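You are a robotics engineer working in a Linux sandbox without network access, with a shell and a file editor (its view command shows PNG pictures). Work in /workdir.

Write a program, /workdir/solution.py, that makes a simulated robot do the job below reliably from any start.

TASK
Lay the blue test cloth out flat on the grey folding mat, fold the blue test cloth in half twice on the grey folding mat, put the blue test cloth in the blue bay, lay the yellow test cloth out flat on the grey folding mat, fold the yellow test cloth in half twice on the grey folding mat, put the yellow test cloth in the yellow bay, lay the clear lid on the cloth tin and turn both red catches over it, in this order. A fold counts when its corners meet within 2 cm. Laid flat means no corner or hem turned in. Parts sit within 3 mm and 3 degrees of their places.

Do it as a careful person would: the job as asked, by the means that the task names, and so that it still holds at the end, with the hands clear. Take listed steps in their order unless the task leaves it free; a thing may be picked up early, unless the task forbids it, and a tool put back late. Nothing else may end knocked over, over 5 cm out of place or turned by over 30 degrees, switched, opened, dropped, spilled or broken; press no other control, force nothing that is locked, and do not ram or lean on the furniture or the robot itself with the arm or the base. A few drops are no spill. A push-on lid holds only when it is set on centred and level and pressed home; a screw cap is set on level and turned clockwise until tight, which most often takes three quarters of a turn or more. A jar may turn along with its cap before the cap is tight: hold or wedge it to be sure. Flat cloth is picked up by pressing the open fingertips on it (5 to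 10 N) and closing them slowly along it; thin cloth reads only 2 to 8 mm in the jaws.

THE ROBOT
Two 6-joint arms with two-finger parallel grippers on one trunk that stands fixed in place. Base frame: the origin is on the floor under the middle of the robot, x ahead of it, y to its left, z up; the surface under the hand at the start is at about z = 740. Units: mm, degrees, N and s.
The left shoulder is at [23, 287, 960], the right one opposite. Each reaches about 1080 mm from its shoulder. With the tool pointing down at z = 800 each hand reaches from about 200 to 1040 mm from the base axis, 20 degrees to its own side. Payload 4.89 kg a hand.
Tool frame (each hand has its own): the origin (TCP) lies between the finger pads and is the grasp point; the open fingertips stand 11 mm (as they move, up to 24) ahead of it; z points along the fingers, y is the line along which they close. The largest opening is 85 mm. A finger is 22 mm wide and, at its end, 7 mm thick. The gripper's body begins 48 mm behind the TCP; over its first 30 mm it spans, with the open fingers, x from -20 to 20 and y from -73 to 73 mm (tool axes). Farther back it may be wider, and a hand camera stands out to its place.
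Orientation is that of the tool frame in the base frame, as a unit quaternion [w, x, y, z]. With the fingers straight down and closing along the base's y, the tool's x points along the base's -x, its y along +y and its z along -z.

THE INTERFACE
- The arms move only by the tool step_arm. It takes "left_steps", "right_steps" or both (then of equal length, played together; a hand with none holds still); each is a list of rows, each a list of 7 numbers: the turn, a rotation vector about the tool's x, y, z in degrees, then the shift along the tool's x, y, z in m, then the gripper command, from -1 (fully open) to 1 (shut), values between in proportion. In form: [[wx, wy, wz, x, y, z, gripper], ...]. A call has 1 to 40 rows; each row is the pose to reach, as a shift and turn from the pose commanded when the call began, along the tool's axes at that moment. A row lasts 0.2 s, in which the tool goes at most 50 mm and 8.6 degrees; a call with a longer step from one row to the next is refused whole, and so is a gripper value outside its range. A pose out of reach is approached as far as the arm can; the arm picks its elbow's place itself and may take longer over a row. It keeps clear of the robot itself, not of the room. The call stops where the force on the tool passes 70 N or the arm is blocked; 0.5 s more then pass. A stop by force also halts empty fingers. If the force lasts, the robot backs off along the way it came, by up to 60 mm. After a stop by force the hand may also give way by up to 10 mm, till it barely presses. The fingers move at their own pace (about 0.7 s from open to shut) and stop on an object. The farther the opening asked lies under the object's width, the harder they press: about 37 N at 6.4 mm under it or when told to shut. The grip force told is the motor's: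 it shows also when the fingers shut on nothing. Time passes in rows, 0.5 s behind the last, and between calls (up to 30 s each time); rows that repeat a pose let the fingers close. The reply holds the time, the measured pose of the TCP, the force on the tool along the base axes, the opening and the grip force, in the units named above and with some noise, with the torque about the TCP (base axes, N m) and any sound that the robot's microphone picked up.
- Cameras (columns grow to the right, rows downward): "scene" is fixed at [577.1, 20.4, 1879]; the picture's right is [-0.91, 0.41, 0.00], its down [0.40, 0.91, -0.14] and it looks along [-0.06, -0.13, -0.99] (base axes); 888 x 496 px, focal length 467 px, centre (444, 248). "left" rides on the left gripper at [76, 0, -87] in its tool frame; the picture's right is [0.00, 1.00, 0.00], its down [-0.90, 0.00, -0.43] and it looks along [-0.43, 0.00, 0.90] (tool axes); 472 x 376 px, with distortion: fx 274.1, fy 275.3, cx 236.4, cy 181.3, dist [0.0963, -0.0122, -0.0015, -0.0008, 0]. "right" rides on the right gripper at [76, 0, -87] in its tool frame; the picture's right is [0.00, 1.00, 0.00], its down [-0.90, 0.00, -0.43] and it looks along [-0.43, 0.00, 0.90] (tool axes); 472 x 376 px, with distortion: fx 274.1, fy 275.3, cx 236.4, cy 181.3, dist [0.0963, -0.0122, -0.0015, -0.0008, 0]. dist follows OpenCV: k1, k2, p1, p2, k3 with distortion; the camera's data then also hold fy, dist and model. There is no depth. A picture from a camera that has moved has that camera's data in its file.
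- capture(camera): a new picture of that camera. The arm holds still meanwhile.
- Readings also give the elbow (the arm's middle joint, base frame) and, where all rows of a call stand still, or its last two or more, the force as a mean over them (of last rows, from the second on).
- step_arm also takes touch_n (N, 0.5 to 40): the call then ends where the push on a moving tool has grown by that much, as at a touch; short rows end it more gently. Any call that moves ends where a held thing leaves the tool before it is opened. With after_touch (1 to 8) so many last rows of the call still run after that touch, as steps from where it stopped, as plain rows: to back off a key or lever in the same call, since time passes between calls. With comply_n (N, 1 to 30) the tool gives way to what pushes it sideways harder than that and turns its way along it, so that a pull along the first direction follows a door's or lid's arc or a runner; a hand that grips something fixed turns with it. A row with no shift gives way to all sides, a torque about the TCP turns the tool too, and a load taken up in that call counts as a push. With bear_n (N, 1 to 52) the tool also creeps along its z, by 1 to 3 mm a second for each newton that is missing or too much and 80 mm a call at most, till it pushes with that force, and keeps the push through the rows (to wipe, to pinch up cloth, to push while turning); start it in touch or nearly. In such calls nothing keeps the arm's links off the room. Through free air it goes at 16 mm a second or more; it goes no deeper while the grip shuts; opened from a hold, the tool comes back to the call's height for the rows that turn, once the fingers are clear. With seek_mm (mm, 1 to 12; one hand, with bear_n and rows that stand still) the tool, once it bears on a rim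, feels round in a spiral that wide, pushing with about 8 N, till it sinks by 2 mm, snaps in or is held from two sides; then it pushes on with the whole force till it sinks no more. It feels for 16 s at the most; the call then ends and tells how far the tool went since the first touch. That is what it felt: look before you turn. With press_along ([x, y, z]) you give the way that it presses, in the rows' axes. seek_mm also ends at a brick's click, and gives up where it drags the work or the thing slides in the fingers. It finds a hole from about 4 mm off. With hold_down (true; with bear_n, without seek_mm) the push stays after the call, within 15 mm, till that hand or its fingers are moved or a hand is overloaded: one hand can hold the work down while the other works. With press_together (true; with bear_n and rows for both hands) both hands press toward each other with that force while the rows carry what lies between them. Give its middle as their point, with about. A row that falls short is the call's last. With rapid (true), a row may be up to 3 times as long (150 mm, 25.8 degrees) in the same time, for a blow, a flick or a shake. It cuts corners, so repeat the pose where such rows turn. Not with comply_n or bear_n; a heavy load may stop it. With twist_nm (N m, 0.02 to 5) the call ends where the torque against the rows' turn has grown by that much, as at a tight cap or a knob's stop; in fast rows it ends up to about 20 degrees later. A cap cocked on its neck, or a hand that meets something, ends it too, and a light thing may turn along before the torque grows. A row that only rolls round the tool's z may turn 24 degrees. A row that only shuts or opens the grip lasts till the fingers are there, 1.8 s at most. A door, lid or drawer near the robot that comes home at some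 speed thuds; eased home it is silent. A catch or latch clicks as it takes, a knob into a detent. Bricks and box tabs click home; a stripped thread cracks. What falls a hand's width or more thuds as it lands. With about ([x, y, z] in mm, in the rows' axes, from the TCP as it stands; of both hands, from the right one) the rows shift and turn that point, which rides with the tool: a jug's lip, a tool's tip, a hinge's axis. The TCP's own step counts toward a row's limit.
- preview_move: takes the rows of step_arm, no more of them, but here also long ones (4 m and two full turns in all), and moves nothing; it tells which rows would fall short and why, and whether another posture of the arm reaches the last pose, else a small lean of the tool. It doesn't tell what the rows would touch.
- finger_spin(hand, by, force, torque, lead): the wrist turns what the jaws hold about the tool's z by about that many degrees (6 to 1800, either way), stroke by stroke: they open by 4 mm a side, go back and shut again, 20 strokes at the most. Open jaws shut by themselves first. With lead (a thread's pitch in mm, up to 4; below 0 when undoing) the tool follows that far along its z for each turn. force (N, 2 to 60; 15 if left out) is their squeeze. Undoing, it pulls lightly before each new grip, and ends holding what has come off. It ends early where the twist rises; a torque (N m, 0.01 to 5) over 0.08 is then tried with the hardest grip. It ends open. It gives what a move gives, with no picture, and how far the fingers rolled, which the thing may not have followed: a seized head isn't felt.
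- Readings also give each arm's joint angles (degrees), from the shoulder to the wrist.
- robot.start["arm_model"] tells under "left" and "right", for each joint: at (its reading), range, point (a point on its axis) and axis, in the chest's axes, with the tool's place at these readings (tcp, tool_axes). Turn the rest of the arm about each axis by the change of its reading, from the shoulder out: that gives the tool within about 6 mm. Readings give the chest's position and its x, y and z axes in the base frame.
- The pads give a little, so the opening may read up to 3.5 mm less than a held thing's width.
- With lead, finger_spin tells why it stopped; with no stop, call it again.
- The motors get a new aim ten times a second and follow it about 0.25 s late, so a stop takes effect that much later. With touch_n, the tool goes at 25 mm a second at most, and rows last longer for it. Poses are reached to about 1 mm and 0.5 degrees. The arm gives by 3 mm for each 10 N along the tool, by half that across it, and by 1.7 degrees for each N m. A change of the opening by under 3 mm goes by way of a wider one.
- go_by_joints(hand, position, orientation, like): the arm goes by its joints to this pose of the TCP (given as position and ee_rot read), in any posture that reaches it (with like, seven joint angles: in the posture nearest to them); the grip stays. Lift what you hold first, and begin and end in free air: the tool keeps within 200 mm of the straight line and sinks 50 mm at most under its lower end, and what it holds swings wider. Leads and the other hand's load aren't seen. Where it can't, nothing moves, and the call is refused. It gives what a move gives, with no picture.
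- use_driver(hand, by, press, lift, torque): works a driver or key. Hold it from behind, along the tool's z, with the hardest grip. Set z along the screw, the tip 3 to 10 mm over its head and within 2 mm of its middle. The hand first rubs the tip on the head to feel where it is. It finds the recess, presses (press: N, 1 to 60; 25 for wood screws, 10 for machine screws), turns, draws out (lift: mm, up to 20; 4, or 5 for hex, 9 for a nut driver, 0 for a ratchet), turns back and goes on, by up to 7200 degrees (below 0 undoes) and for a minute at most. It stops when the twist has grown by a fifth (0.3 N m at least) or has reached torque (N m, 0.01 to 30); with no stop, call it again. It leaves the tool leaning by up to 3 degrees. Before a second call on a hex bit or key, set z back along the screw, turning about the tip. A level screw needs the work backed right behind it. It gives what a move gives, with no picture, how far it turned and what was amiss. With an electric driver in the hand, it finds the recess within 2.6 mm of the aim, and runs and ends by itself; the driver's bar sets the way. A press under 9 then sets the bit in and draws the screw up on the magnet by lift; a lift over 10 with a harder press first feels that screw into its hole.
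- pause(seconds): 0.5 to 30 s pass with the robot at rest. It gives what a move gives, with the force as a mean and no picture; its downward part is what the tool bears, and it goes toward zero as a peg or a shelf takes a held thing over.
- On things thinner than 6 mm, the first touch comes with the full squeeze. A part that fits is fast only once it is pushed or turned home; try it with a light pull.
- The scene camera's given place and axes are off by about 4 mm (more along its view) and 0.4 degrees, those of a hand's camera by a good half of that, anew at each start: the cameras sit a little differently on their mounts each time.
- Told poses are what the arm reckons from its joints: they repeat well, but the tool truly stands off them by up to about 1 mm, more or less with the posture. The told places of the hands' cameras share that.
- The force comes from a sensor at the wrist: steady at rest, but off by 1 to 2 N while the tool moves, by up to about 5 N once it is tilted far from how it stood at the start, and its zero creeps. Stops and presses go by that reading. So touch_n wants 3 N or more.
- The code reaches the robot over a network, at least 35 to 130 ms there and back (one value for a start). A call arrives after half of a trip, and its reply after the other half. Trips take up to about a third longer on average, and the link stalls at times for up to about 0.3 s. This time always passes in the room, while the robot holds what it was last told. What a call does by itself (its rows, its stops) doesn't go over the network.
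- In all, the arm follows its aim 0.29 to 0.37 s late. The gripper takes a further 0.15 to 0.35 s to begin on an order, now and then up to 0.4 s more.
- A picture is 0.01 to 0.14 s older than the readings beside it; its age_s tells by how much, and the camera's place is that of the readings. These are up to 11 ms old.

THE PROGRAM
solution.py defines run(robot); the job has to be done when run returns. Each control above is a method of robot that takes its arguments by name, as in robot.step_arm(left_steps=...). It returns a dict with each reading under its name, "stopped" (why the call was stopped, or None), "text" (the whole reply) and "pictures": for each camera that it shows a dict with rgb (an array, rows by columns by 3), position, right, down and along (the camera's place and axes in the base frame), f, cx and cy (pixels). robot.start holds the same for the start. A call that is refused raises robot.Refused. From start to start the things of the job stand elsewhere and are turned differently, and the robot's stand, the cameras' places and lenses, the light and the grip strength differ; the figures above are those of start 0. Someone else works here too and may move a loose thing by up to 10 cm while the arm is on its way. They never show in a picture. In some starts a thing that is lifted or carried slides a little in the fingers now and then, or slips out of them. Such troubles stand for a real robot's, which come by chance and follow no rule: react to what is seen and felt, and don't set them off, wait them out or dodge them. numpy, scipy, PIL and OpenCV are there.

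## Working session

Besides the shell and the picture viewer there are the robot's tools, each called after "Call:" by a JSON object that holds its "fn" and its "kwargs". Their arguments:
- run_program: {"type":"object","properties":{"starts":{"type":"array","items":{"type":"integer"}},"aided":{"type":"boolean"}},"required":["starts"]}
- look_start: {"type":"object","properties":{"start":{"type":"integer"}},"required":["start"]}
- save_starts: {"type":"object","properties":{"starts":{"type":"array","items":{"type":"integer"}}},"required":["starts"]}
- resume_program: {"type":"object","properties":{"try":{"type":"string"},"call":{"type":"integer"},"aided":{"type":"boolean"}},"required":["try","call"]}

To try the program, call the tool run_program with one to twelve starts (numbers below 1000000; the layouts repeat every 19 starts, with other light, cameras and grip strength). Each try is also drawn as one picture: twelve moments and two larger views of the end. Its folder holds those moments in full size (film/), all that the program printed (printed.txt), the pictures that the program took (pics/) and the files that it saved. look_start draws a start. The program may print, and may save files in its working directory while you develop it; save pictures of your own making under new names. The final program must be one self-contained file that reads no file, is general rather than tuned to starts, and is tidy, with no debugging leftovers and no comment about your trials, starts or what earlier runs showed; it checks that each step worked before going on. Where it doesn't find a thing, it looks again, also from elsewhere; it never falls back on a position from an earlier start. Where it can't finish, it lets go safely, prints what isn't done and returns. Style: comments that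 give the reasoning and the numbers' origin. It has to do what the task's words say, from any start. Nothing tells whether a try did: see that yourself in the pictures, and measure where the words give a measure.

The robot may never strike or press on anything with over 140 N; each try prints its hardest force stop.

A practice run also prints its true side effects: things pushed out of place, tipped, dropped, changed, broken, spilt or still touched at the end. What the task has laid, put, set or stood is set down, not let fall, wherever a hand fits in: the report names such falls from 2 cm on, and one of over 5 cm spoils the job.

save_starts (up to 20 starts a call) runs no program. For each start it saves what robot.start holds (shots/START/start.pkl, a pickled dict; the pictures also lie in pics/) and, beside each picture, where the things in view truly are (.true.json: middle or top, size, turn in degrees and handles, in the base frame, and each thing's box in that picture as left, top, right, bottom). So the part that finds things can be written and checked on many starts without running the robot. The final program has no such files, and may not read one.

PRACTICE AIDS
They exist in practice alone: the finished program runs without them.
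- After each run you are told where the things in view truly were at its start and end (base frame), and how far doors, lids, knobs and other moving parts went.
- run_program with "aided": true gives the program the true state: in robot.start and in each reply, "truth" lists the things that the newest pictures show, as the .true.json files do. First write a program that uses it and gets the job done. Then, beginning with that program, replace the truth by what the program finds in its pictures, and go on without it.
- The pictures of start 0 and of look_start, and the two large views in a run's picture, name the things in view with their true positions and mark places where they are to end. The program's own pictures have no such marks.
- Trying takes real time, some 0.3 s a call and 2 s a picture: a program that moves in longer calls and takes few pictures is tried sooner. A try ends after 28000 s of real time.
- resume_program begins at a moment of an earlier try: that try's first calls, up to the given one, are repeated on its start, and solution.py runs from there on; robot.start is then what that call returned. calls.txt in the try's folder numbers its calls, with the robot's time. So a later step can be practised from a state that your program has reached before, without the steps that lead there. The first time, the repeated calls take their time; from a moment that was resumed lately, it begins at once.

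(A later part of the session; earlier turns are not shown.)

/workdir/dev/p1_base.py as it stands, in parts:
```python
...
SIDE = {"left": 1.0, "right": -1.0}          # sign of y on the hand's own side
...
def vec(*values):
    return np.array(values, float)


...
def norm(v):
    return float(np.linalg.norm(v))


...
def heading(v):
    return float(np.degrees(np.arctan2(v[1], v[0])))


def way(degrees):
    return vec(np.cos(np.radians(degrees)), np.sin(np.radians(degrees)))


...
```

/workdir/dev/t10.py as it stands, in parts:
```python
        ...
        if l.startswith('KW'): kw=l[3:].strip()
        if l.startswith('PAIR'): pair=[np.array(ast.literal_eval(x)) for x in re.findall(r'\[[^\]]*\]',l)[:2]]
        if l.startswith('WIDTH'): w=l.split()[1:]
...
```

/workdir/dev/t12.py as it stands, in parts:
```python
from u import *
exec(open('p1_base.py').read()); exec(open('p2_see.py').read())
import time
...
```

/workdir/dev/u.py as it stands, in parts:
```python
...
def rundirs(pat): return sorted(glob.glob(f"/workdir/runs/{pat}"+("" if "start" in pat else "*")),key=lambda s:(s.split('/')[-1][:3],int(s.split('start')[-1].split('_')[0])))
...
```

View /workdir/dev/v/s.jpg

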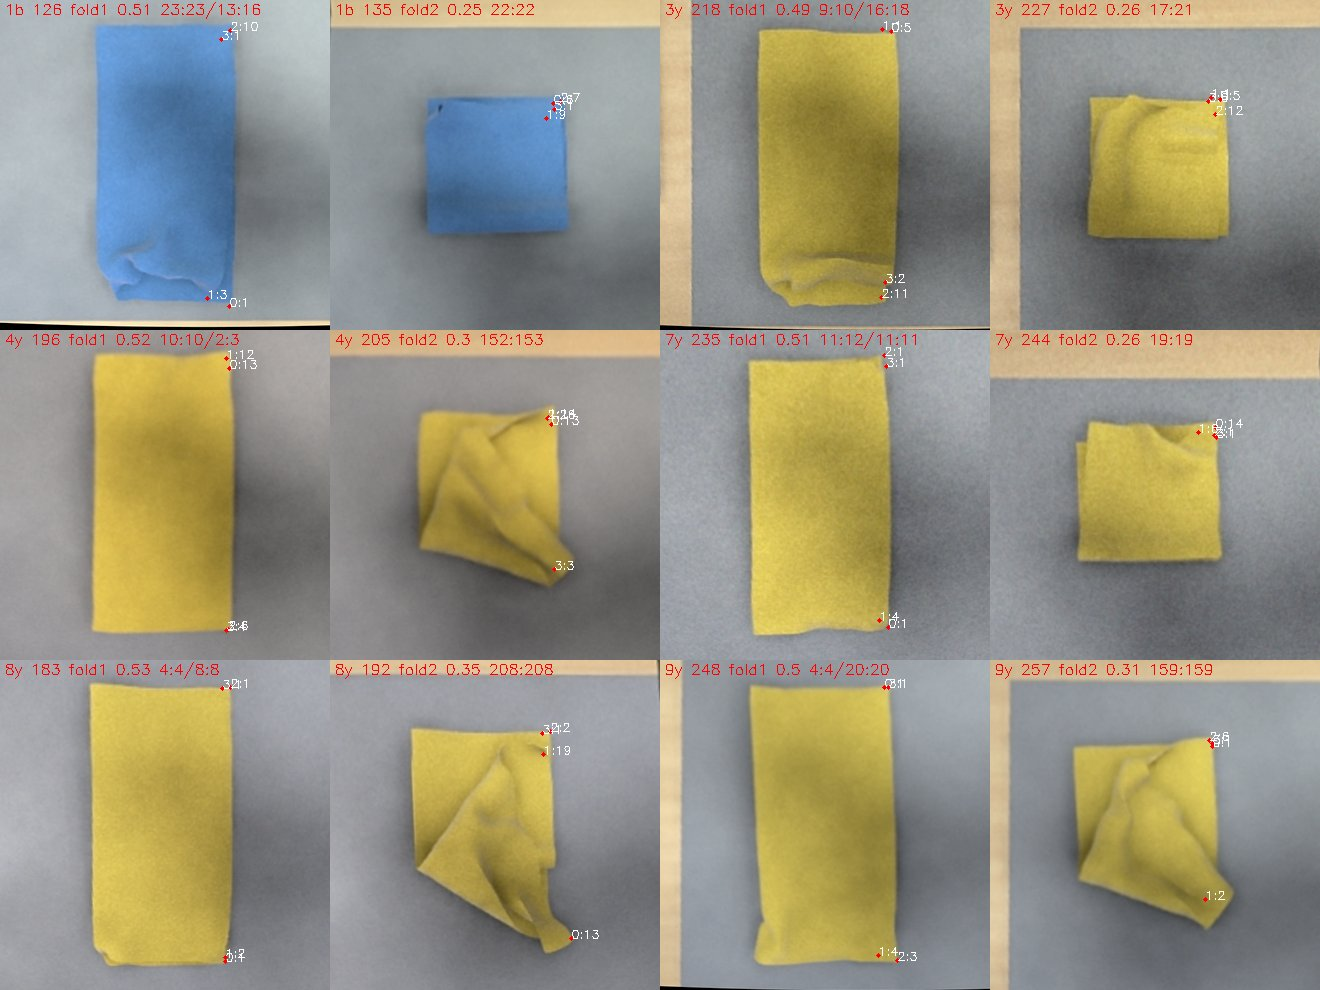

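```bash
cd /workdir/dev; grep -h -B3 -A2 "STOP.*limit" ../runs/040_start{7,9,2}/log.txt | cut -c1-330 | head -70
```

```text
[195 1660s t=504.7] step_arm 6  l:[364.5, 23.7, 763.4] F[-0.5, -0.2, 1.0] T[0.02, -0.05] g50.0/0.0 r:[364.3, -191.8, 763.6] F[0.0, 1.1, 2.0] T[-0.14, 0.06] g50.0/0.5
[196 1663s t=506.1] step_arm 3  l:[364.7, 23.7, 763.2] F[-0.9, 0.7, 5.8] T[-0.01, 0.1] g50.0/0.7 r:[364.2, -191.8, 763.5] F[-0.4, 1.6, 4.1] T[-0.07, -0.02] g50.0/1.1
FELT 5.1 4.4
[197 1676s t=509.2] step_arm 8  l:[383.0, 23.5, 766.6] F[0.0, 0.1, 0.5] T[-0.02, -0.01] g1.9/44.0 r:[382.9, -192.3, 766.7] F[0.5, 1.6, 7.4] T[-0.17, -0.02] g1.9/44.4 STOP stopped in row 8 (right hand): the force on the tool passed its limit 
[198 1683s t=510.3] step_arm 2  l:[389.1, 24.1, 766.4] F[-15.8, 6.5, 34.1] T[0.35, 0.23] g1.9/43.6 r:[386.9, -192.3, 767.4] F[-0.3, -1.2, 0.2] T[0.17, -0.05] g1.9/43.6
[199 1688s t=511.5] step_arm 2  l:[389.1, 24.9, 786.6] F[-0.3, -0.2, -0.1] T[0.03, -0.05] g1.9/44.0 r:[388.2, -192.1, 786.3] F[-0.3, 0.4, -0.9] T[-0.07, -0.07] g1.9/43.6
--
[217 1836s t=558.3] step_arm 15  l:[385.3, 41.1, 789.8] F[0.1, 0.0, 1.3] T[0.01, 0.02] g44.8/0.0 r:[383.9, -209.1, 789.0] F[0.3, -0.5, -1.4] T[0.06, 0.05] g45.1/0.1
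[218 1841s t=560.2] step_arm 6  l:[386.7, 41.4, 764.7] F[-1.2, 1.3, 10.4] T[-0.05, 0.09] g45.1/0.7 r:[384.1, -208.3, 765.1] F[0.4, 1.6, 0.9] T[-0.23, 0.0] g45.1/0.0
FELT 9.1 2.3
[219 1854s t=563.1] step_arm 8  l:[385.8, 41.4, 767.3] F[-0.4, 0.3, 0.6] T[-0.05, -0.06] g18.1/0.1 r:[384.6, -208.4, 767.3] F[-7.0, -1.9, 25.2] T[-0.1, 0.2] g16.6/0.5 STOP stopped in row 4 (right hand): the force on the tool passed its limit 
[220 1860s t=564.3] step_arm 4  l:[386.0, 41.3, 767.2] F[-0.2, -0.5, 1.3] T[0.02, 0.02] g5.9/0.2 r:[384.4, -208.6, 767.9] F[-0.4, 0.5, -0.8] T[-0.08, -0.07] g5.5/0.1 STOP stopped in row 2 (right hand): the force on the tool passed its limit 
[221 1866s t=565.8] step_arm 2  l:[385.7, 41.4, 767.3] F[0.1, -0.1, 1.2] T[-0.05, 0.03] g1.9/41.4 r:[383.5, -208.2, 768.0] F[-0.7, 0.1, -0.3] T[-0.01, -0.08] g0.0/29.3 STOP stopped in row 2 (right hand): the force on the tool passed its limit 
[222 1871s t=567.1] step_arm 2  l:[385.8, 41.3, 767.3] F[-0.1, -0.4, 0.5] T[0.04, 0.01] g1.9/41.4 r:[384.3, -208.9, 767.3] F[-0.3, 0.1, -0.2] T[-0.02, -0.07] g0.0/29.2 STOP stopped in row 2 (right hand): the force on the tool passed its limit 
[223 1882s t=569.1] step_arm 2  l:[385.1, 41.6, 767.5] F[-0.6, 0.4, 1.4] T[-0.04, -0.09] g1.9/41.5 r:[383.9, -208.1, 768.4] F[0.5, 0.5, 2.7] T[-0.06, -0.06] g0.0/29.5
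[224 1889s t=571.2] step_arm 2  l:[385.9, 40.9, 786.1] F[-0.1, -0.1, 0.0] T[0.0, -0.02] g1.9/41.1 r:[383.3, -208.2, 786.0] F[-0.5, 1.0, -0.4] T[-0.15, -0.07] g0.0/29.0
--
[37 174s t=75.3] step_arm 15  l:[388.3, -54.2, 788.9] F[-0.6, 0.1, -0.8] T[0.01, -0.09] g49.7/0.0 r:[498.5, -257.9, 790.5] F[0.2, -0.5, 1.1] T[0.06, 0.04] g50.0/0.0
[38 178s t=77.1] step_arm 6  l:[387.3, -53.7, 763.5] F[-0.5, 0.1, 1.0] T[-0.06, -0.13] g50.0/0.2 r:[499.3, -256.3, 763.7] F[0.0, -0.2, 3.1] T[-0.03, 0.05] g50.0/0.6
FELT 1.8 2.0
[39 191s t=80.6] step_arm 8  l:[410.6, -56.6, 767.0] F[-0.3, 0.1, 0.5] T[-0.03, -0.08] g2.2/21.2 r:[507.9, -233.3, 767.9] F[1.1, -0.3, 2.2] T[0.02, 0.19] g2.2/7.0 STOP stopped in row 8 (right hand): the force on the tool passed its limit 
[40 196s t=81.7] step_arm 2  l:[411.4, -57.1, 766.9] F[0.0, 0.3, 0.4] T[-0.02, 0.01] g2.2/21.0 r:[507.4, -233.5, 767.8] F[0.5, 0.3, 4.0] T[-0.05, -0.06] g2.2/6.8
[41 203s t=83.6] step_arm 2  l:[411.3, -56.9, 786.4] F[-0.7, -0.1, -0.1] T[0.01, -0.11] g2.2/21.5 r:[507.3, -234.5, 788.5] F[-0.1, 0.1, 0.5] T[-0.01, 0.0] g2.2/6.7
--
[59 362s t=138.2] step_arm 16  l:[333.9, 31.2, 790.2] F[-0.4, -0.3, -0.4] T[0.07, -0.06] g49.7/0.0 r:[333.7, -183.8, 789.2] F[0.4, 0.3, 0.5] T[-0.04, 0.06] g50.4/0.1
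[60 366s t=140.1] step_arm 6  l:[333.3, 32.6, 763.6] F[0.2, -1.5, 2.4] T[0.08, 0.01] g49.7/0.4 r:[333.4, -183.2, 763.7] F[0.7, -0.4, 4.7] T[0.03, 0.18] g50.4/0.3
FELT 2.8 4.2
[61 374s t=142.3] step_arm 8  l:[351.2, 32.5, 767.1] F[-0.1, 0.0, -0.6] T[0.0, -0.07] g2.2/20.6 r:[351.7, -183.3, 767.0] F[-1.2, -0.1, 8.1] T[-0.05, 0.06] g2.2/13.7 STOP stopped in row 8 (right hand): the force on the tool passed its limit 
[62 381s t=144.2] step_arm 2  l:[356.7, 32.3, 766.8] F[3.9, -3.4, 1.7] T[-0.01, -0.32] g2.2/20.1 r:[357.2, -183.1, 767.0] F[-13.4, -3.7, 45.8] T[-0.21, 0.18] g2.2/13.5
[63 389s t=146.1] step_arm 2  l:[357.8, 32.4, 787.6] F[-0.7, 0.1, -0.3] T[0.0, -0.13] g2.2/20.5 r:[357.6, -183.8, 786.1] F[0.4, 0.1, 0.2] T[0.01, 0.04] g2.2/13.3
--
[103 748s t=250.5] step_arm 16  l:[317.5, 28.8, 789.4] F[0.1, 0.3, -1.1] T[0.0, 0.0] g50.0/0.2 r:[316.0, -189.5, 789.1] F[0.3, 0.3, 1.0] T[-0.02, 0.06] g50.4/0.1
[104 752s t=252.2] step_arm 5  l:[318.0, 28.0, 763.4] F[-1.0, 0.5, 3.0] T[0.08, 0.03] g50.0/0.2 r:[316.9, -190.4, 763.8] F[0.5, -0.1, 2.7] T[0.09, 0.05] g50.4/0.2
FELT 4.1 1.7
[105 763s t=254.4] step_arm 8  l:[337.9, 27.9, 767.0] F[-0.3, 0.0, 1.6] T[0.08, -0.2] g2.2/21.0 r:[336.5, -189.5, 767.4] F[0.1, 1.1, 0.9] T[-0.12, -0.03] g2.2/20.9 STOP stopped in row 8 (right hand): the force on the tool passed its limit 
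[106 771s t=255.8] step_arm 2  l:[340.9, 27.5, 768.1] F[-0.3, -0.9, 0.8] T[0.07, -0.04] g2.2/20.7 r:[340.5, -190.0, 767.0] F[0.8, 1.1, 1.5] T[-0.14, 0.02] g2.2/21.0 STOP stopped in row 2 (right hand): the force on the tool passed its limit 
[107 776s t=256.8] step_arm 2  l:[341.2, 27.9, 767.5] F[-5.5, -1.6, 25.1] T[0.11, 0.12] g2.2/20.6 r:[340.5, -191.2, 767.1] F[0.4, 0.4, 0.5] T[0.03, -0.02] g2.2/21.0
[108 781s t=257.9] step_arm 2  l:[342.0, 29.0, 785.4] F[0.1, 0.0, -1.4] T[0.03, -0.02] g2.2/21.0 r:[341.1, -190.9, 786.3] F[0.2, 0.6, 0.2] T[-0.07, 0.0] g2.2/20.6
--
[182 1488s t=460.1] step_arm 16  l:[318.2, 7.6, 788.9] F[0.0, -0.2, -0.5] T[0.07, -0.03] g50.0/0.1 r:[317.4, -172.8, 789.8] F[0.4, 0.2, 1.3] T[-0.03, 0.06] g50.4/0.1
[183 1492s t=462.0] step_arm 6  l:[319.0, 6.3, 763.3] F[0.6, 0.7, 1.7] T[-0.02, 0.05] g50.0/0.2 r:[317.8, -171.6, 763.5] F[-0.1, -0.8, 3.7] T[0.04, 0.04] g50.4/0.6
FELT 2.2 2.4
[184 1499s t=464.3] step_arm 8  l:[339.4, 5.8, 767.1] F[0.4, -0.3, -0.4] T[0.08, 0.03] g2.2/20.4 r:[338.2, -171.3, 767.5] F[-0.7, 0.1, 0.0] T[0.0, -0.16] g2.2/20.9 STOP stopped in row 8 (right hand): the force on the tool passed its limit 
[185 1505s t=465.6] step_arm 2  l:[341.5, 6.5, 767.5] F[-1.2, 0.7, -0.4] T[-0.1, -0.18] g2.2/20.8 r:[340.5, -172.2, 767.3] F[2.5, 1.5, -0.4] T[-0.1, 0.19] g2.2/20.2 STOP stopped in row 2 (right hand): the force on the tool passed its limit 
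[186 1512s t=467.1] step_arm 2  l:[342.2, 6.5, 766.8] F[0.0, 0.8, -1.5] T[-0.29, -0.01] g2.2/20.7 r:[340.4, -172.7, 768.1] F[-3.1, -2.4, -0.1] T[0.25, -0.23] g2.2/21.1 STOP stopped in row 2 (right hand): the force on the tool passed its limit 
[187 1514s t=467.7] step_arm 2  l:[341.7, 6.5, 767.7] F[-0.3, -0.6, 0.5] T[0.08, -0.08] g2.2/20.8 r:[341.2, -172.1, 766.9] F[-3.4, -1.4, 9.8] T[-0.05, 0.24] g2.2/20.7 STOP stopped in row 1 (right hand): the force on the tool passed its limit 
[188 1520s t=468.8] step_arm 2  l:[342.2, 6.0, 767.4] F[0.5, -1.9, 1.1] T[0.21, 0.01] g2.2/20.8 r:[341.6, -172.5, 766.8] F[-10.7, -1.5, 20.5] T[-0.43, 0.52] g2.2/20.4
[189 1525s t=469.9] step_arm 2  l:[343.0, 5.9, 786.4] F[-0.9, 0.2, -1.4] T[-0.01, -0.18] g2.2/20.7 r:[341.5, -172.1, 786.8] F[-0.1, -0.5, 0.4] T[0.07, -0.04] g2.2/21.0
--
[206 1656s t=512.7] step_arm 16  l:[319.7, 10.8, 789.3] F[-0.9, 0.0, -1.2] T[0.01, -0.15] g50.4/0.1 r:[319.4, -168.9, 789.3] F[0.4, 0.2, 0.5] T[-0.04, 0.06] g50.4/0.0
[207 1660s t=514.3] step_arm 5  l:[319.1, 10.4, 763.4] F[-0.1, 0.8, 2.7] T[-0.05, 0.02] g50.4/0.5 r:[319.7, -169.6, 763.6] F[1.3, 0.0, 4.5] T[0.0, 0.24] g50.4/0.5
FELT 3.9 4.0
[208 1667s t=516.2] step_arm 8  l:[325.5, 10.5, 766.9] F[1.5, -0.4, 1.8] T[0.03, -0.01] g13.3/0.7 r:[327.4, -169.8, 767.0] F[-0.3, -1.9, 8.9] T[0.09, 0.0] g10.8/0.5 STOP stopped in row 5 (right hand): the force on the tool passed its limit 
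[209 1673s t=517.4] step_arm 3  l:[335.7, 9.8, 766.8] F[0.0, -0.3, 0.3] T[0.02, -0.03] g2.2/18.1 r:[336.5, -169.6, 767.5] F[-0.2, -0.1, -0.4] T[0.02, -0.06] g2.2/21.1 STOP stopped in row 3 (right hand): the force on the tool passed its limit 
[210 1678s t=518.4] step_arm 2  l:[338.1, 10.0, 766.8] F[0.2, -0.4, 0.0] T[0.06, -0.04] g2.2/18.2 r:[338.8, -170.6, 766.7] F[-25.4, -8.1, 69.1] T[-0.09, 0.3] g2.2/20.8 STOP stopped in row 2 (right hand): the force on the tool passed its limit 
[211 1688s t=520.3] step_arm 2  l:[343.4, 10.2, 766.8] F[-0.3, -0.3, 1.1] T[-0.07, -0.09] g2.2/17.4 r:[342.3, -170.0, 768.1] F[-0.1, 0.0, 2.6] T[0.02, -0.03] g2.2/21.0
[212 1696s t=522.2] step_arm 2  l:[343.5, 10.7, 786.9] F[0.2, -0.1, -1.2] T[0.02, 0.01] g2.2/17.7 r:[342.7, -169.9, 786.5] F[0.3, 0.0, 0.7] T[0.0, 0.04] g2.2/20.7
--
[68 389s t=155.9] step_arm 16  l:[367.3, 13.0, 789.5] F[0.7, 0.3, -0.2] T[-0.05, 0.09] g49.9/0.2 r:[367.7, -193.6, 789.6] F[-0.1, 0.1, 0.0] T[-0.03, -0.01] g50.5/0.0
[69 394s t=157.7] step_arm 5  l:[368.3, 12.4, 763.4] F[-0.2, -0.1, 2.8] T[0.02, 0.07] g49.9/0.5 r:[367.8, -193.5, 763.8] F[0.4, -0.2, 4.2] T[-0.04, 0.13] g50.5/0.2
FELT 3.0 4.2
[70 405s t=160.3] step_arm 8  l:[390.7, 12.7, 767.3] F[-0.1, 0.2, -0.2] T[-0.04, -0.01] g1.9/33.4 r:[389.9, -193.6, 767.4] F[0.3, -0.2, 0.7] T[0.07, -0.07] g1.6/34.0 STOP stopped in row 8 (right hand): the force on the tool passed its limit 
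[71 410s t=161.5] step_arm 2  l:[391.2, 12.8, 766.8] F[0.5, -0.1, 1.4] T[-0.12, 0.24] g1.9/33.7 r:[390.1, -194.4, 768.1] F[-1.9, -0.5, 0.1] T[0.06, -0.18] g1.6/33.7
[72 415s t=162.8] step_arm 2  l:[391.4, 13.1, 786.6] F[0.8, 0.3, -1.2] T[-0.04, 0.11] g1.9/33.6 r:[391.8, -194.2, 786.1] F[-0.5, 0.1, -0.6] T[-0.01, -0.11] g1.6/33.6
--
[101 644s t=236.2] step_arm 16  l:[364.9, 10.5, 789.2] F[0.2, 0.4, -0.3] T[-0.05, 0.03] g49.9/0.1 r:[367.5, -171.9, 788.1] F[-0.2, -0.1, -0.3] T[0.01, -0.04] g50.5/0.1
[102 649s t=238.1] step_arm 5  l:[364.6, 10.0, 763.6] F[0.7, 0.1, 2.5] T[-0.09, 0.16] g49.9/0.7 r:[366.6, -173.0, 763.4] F[-1.5, 0.2, 1.5] T[0.01, -0.05] g50.5/0.7
FELT 2.8 1.8
[103 662s t=240.5] step_arm 8  l:[382.8, 10.2, 767.1] F[1.0, 0.3, 0.1] T[-0.06, 0.12] g1.9/33.9 r:[386.2, -172.9, 767.0] F[-1.2, 0.2, 13.2] T[-0.09, -0.09] g1.9/33.6 STOP stopped in row 8 (right hand): the force on the tool passed its limit 
[104 668s t=241.7] step_arm 2  l:[388.3, 10.3, 766.6] F[-11.3, 7.2, 27.3] T[0.3, 0.28] g1.9/34.1 r:[389.2, -172.8, 767.3] F[-0.2, 1.5, -0.1] T[-0.19, -0.03] g1.9/34.0
```

```bash
cd /workdir/dev; cat > t15.py <<'E'
import re,ast,numpy as np
from u import rundirs
exec(open('p1_base.py').read())
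def wrist(h,p):
    r=p-vec(60,420*SIDE[h]); m=heading(r)+SIDE[h]*np.degrees(np.arcsin(133/norm(r)))
    return p+133*way(m+90*SIDE[h]),way(m)
def pts(h,p):
    w,d=wrist(h,p); return np.array([p+(w-p)*s for s in np.linspace(0,1,5)]+[w-d*s for s in (50,100,150)])
def clear(l,r): return np.linalg.norm(pts('left',l)[:,None]-pts('right',r)[None],axis=-1).min()
out=[]
for d in rundirs('040')+rundirs('039')+rundirs('038'):
    L=open(d+'/log.txt').read().split('\n')
    for i,l in enumerate(L):
        if l.startswith('PAIR'):
            m=re.findall(r'\[[^\]]*\]',l); a,b=np.array(ast.literal_eval(m[0])),np.array(ast.literal_eval(m[1]))
            j=i+1; txt=''
            while j<len(L) and not L[j].startswith(('WIDTH','TRUE','PAIR')):
                if '|' in L[j]: txt+=L[j][L[j].index('|'):][:150]
                j+=1
            out.append((clear(a,b),clear(b,a),norm(a-b),a,b,txt[:230],l.split()[-2:]))
out.sort(key=lambda o:o[0])
for o in out[:28]: print(*[f'{x:.0f}' for x in o[:3]],o[3].round(),o[4].round(),o[6],o[5])
print()
for o in out[28:]:
    if 'other arm' in o[5] or 'itself' in o[5] or 'short' in o[5]: print(*[f'{x:.0f}' for x in o[:3]],o[3].round(),o[4].round(),o[6],o[5])
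E
python3 t15.py
```

```text
93 148 151 [ 441. -137.] [ 590. -115.] ['44.9', '140.9'] | left hand out of reach, approached as far as the arm can: row 17 (row 17: the arm would meet the other arm; short by 22.0 mm and 2.0 degrees)
105 46 107 [478.  -3.] [380. -44.] ['-24.8', '48.4'] 
111 41 111 [577.  -6.] [482. -64.] ['-90.8', '54.2'] 
113 170 173 [ 472. -178.] [ 645. -165.] ['4.7', '4.7'] | left hand out of reach, approached as far as the arm can: row 10 (row 10: the arm would meet the other arm; short by 29.0 mm and 1.0 degrees)
113 171 173 [ 472. -178.] [ 645. -165.] ['4.8', '4.8'] | left hand out of reach, approached as far as the arm can: row 9 (row 9: the arm would meet the other arm; short by 36.0 mm and 0.0 degrees)
126 190 195 [ 433. -164.] [ 628. -152.] ['73.7', '-34.3'] | left hand out of reach, approached as far as the arm can: row 11 (row 11: the arm would meet the other arm; short by 27.0 mm and 4.0 degrees)
126 189 195 [ 434. -164.] [ 628. -152.] ['73.4', '145.8'] | left hand out of reach, approached as far as the arm can: row 18 (row 18: the arm would meet the other arm; short by 6.0 mm and 1.0 degrees)| left hand out of reach, approached as far as the arm can: row 5 (row 5: the arm would 
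126 190 195 [ 433. -164.] [ 628. -151.] ['73.4', '-33.7'] | left hand out of reach, approached as far as the arm can: row 11 (row 11: the arm would meet the other arm; short by 35.0 mm and 6.0 degrees)
126 28 126 [ 308. -100.] [ 398. -189.] ['7.0', '146.0'] 
126 9 126 [ 592. -146.] [ 587. -272.] ['-33.1', '27.8'] 
127 11 127 [621.  22.] [556. -87.] ['-84.9', '-27.3'] 
129 163 171 [519. -52.] [688. -31.] ['-31.1', '96.4'] | left hand out of reach, approached as far as the arm can: row 12 (row 12: the arm would meet the other arm; short by 12.0 mm and 1.0 degrees)
129 10 129 [585. -40.] [ 610. -166.] ['-41.9', '52.4'] 
129 11 129 [626. -92.] [ 561. -203.] ['-98.1', '-8.8'] 
130 163 171 [520. -51.] [690. -30.] ['-32.4', '96.7'] | left hand out of reach, approached as far as the arm can: row 12 (row 12: the arm would meet the other arm; short by 11.0 mm and 1.0 degrees)
130 15 130 [ 559. -134.] [ 516. -257.] ['-112.6', '137.5'] 
130 48 130 [533. -92.] [ 414. -142.] ['-24.6', '2.4'] 
130 12 130 [ 531. -130.] [ 540. -259.] ['-78.2', '28.4'] 
131 11 131 [644.   6.] [ 656. -125.] ['-124.2', '120.7'] 
135 6 135 [590. -95.] [ 500. -195.] ['-124.2', '32.9'] 
135 17 135 [645. -10.] [ 635. -145.] ['-137.5', '135.9'] 
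136 163 184 [424.  12.] [606.  39.] ['10.4', '10.4'] | left hand out of reach, approached as far as the arm can: row 4 (row 4: the arm would meet the other arm; short by 3.0 mm and 0.0 degrees)| left hand out of reach, approached as far as the arm can: row 1 (row 1: the arm would me
138 41 138 [570.  -9.] [453. -83.] ['-135.6', '-3.0'] 
139 17 139 [362. -13.] [ 372. -152.] ['-63.9', '83.5'] 
140 24 140 [572. 117.] [671.  19.] ['-64.5', '2.2'] 
140 7 140 [ 494. -116.] [ 545. -246.] ['-73.4', '13.7'] 
140 12 140 [549.   8.] [ 466. -105.] ['-46.2', '29.2'] 
140 21 140 [466. -66.] [ 547. -181.] ['-44.4', '65.3'] 

143 133 161 [493.   6.] [654.  -2.] ['-2.1', '177.9'] | left hand out of reach, approached as far as the arm can: row 1 (row 1: the arm would meet the other arm; short by 25.0 mm and 1.0 degrees)
143 182 194 [ 455. -144.] [ 649. -149.] ['44.0', '-41.1'] | left hand out of reach, approached as far as the arm can: row 10 (row 10: the arm would meet the other arm; short by 15.0 mm and 2.0 degrees)
144 181 193 [ 454. -144.] [ 647. -150.] ['45.2', '139.7'] | left hand out of reach, approached as far as the arm can: row 19 (row 19: the arm would meet the other arm; short by 9.0 mm and 1.0 degrees)
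144 183 195 [ 454. -143.] [ 649. -148.] ['45.1', '-41.2'] | left hand out of reach, approached as far as the arm can: row 10 (row 10: the arm would meet the other arm; short by 7.0 mm and 1.0 degrees)
156 167 190 [488.   4.] [677.  16.] ['3.4', '3.4'] | left hand out of reach, approached as far as the arm can: row 2 (row 2: the arm would meet the other arm; short by 20.0 mm and 1.0 degrees)
```

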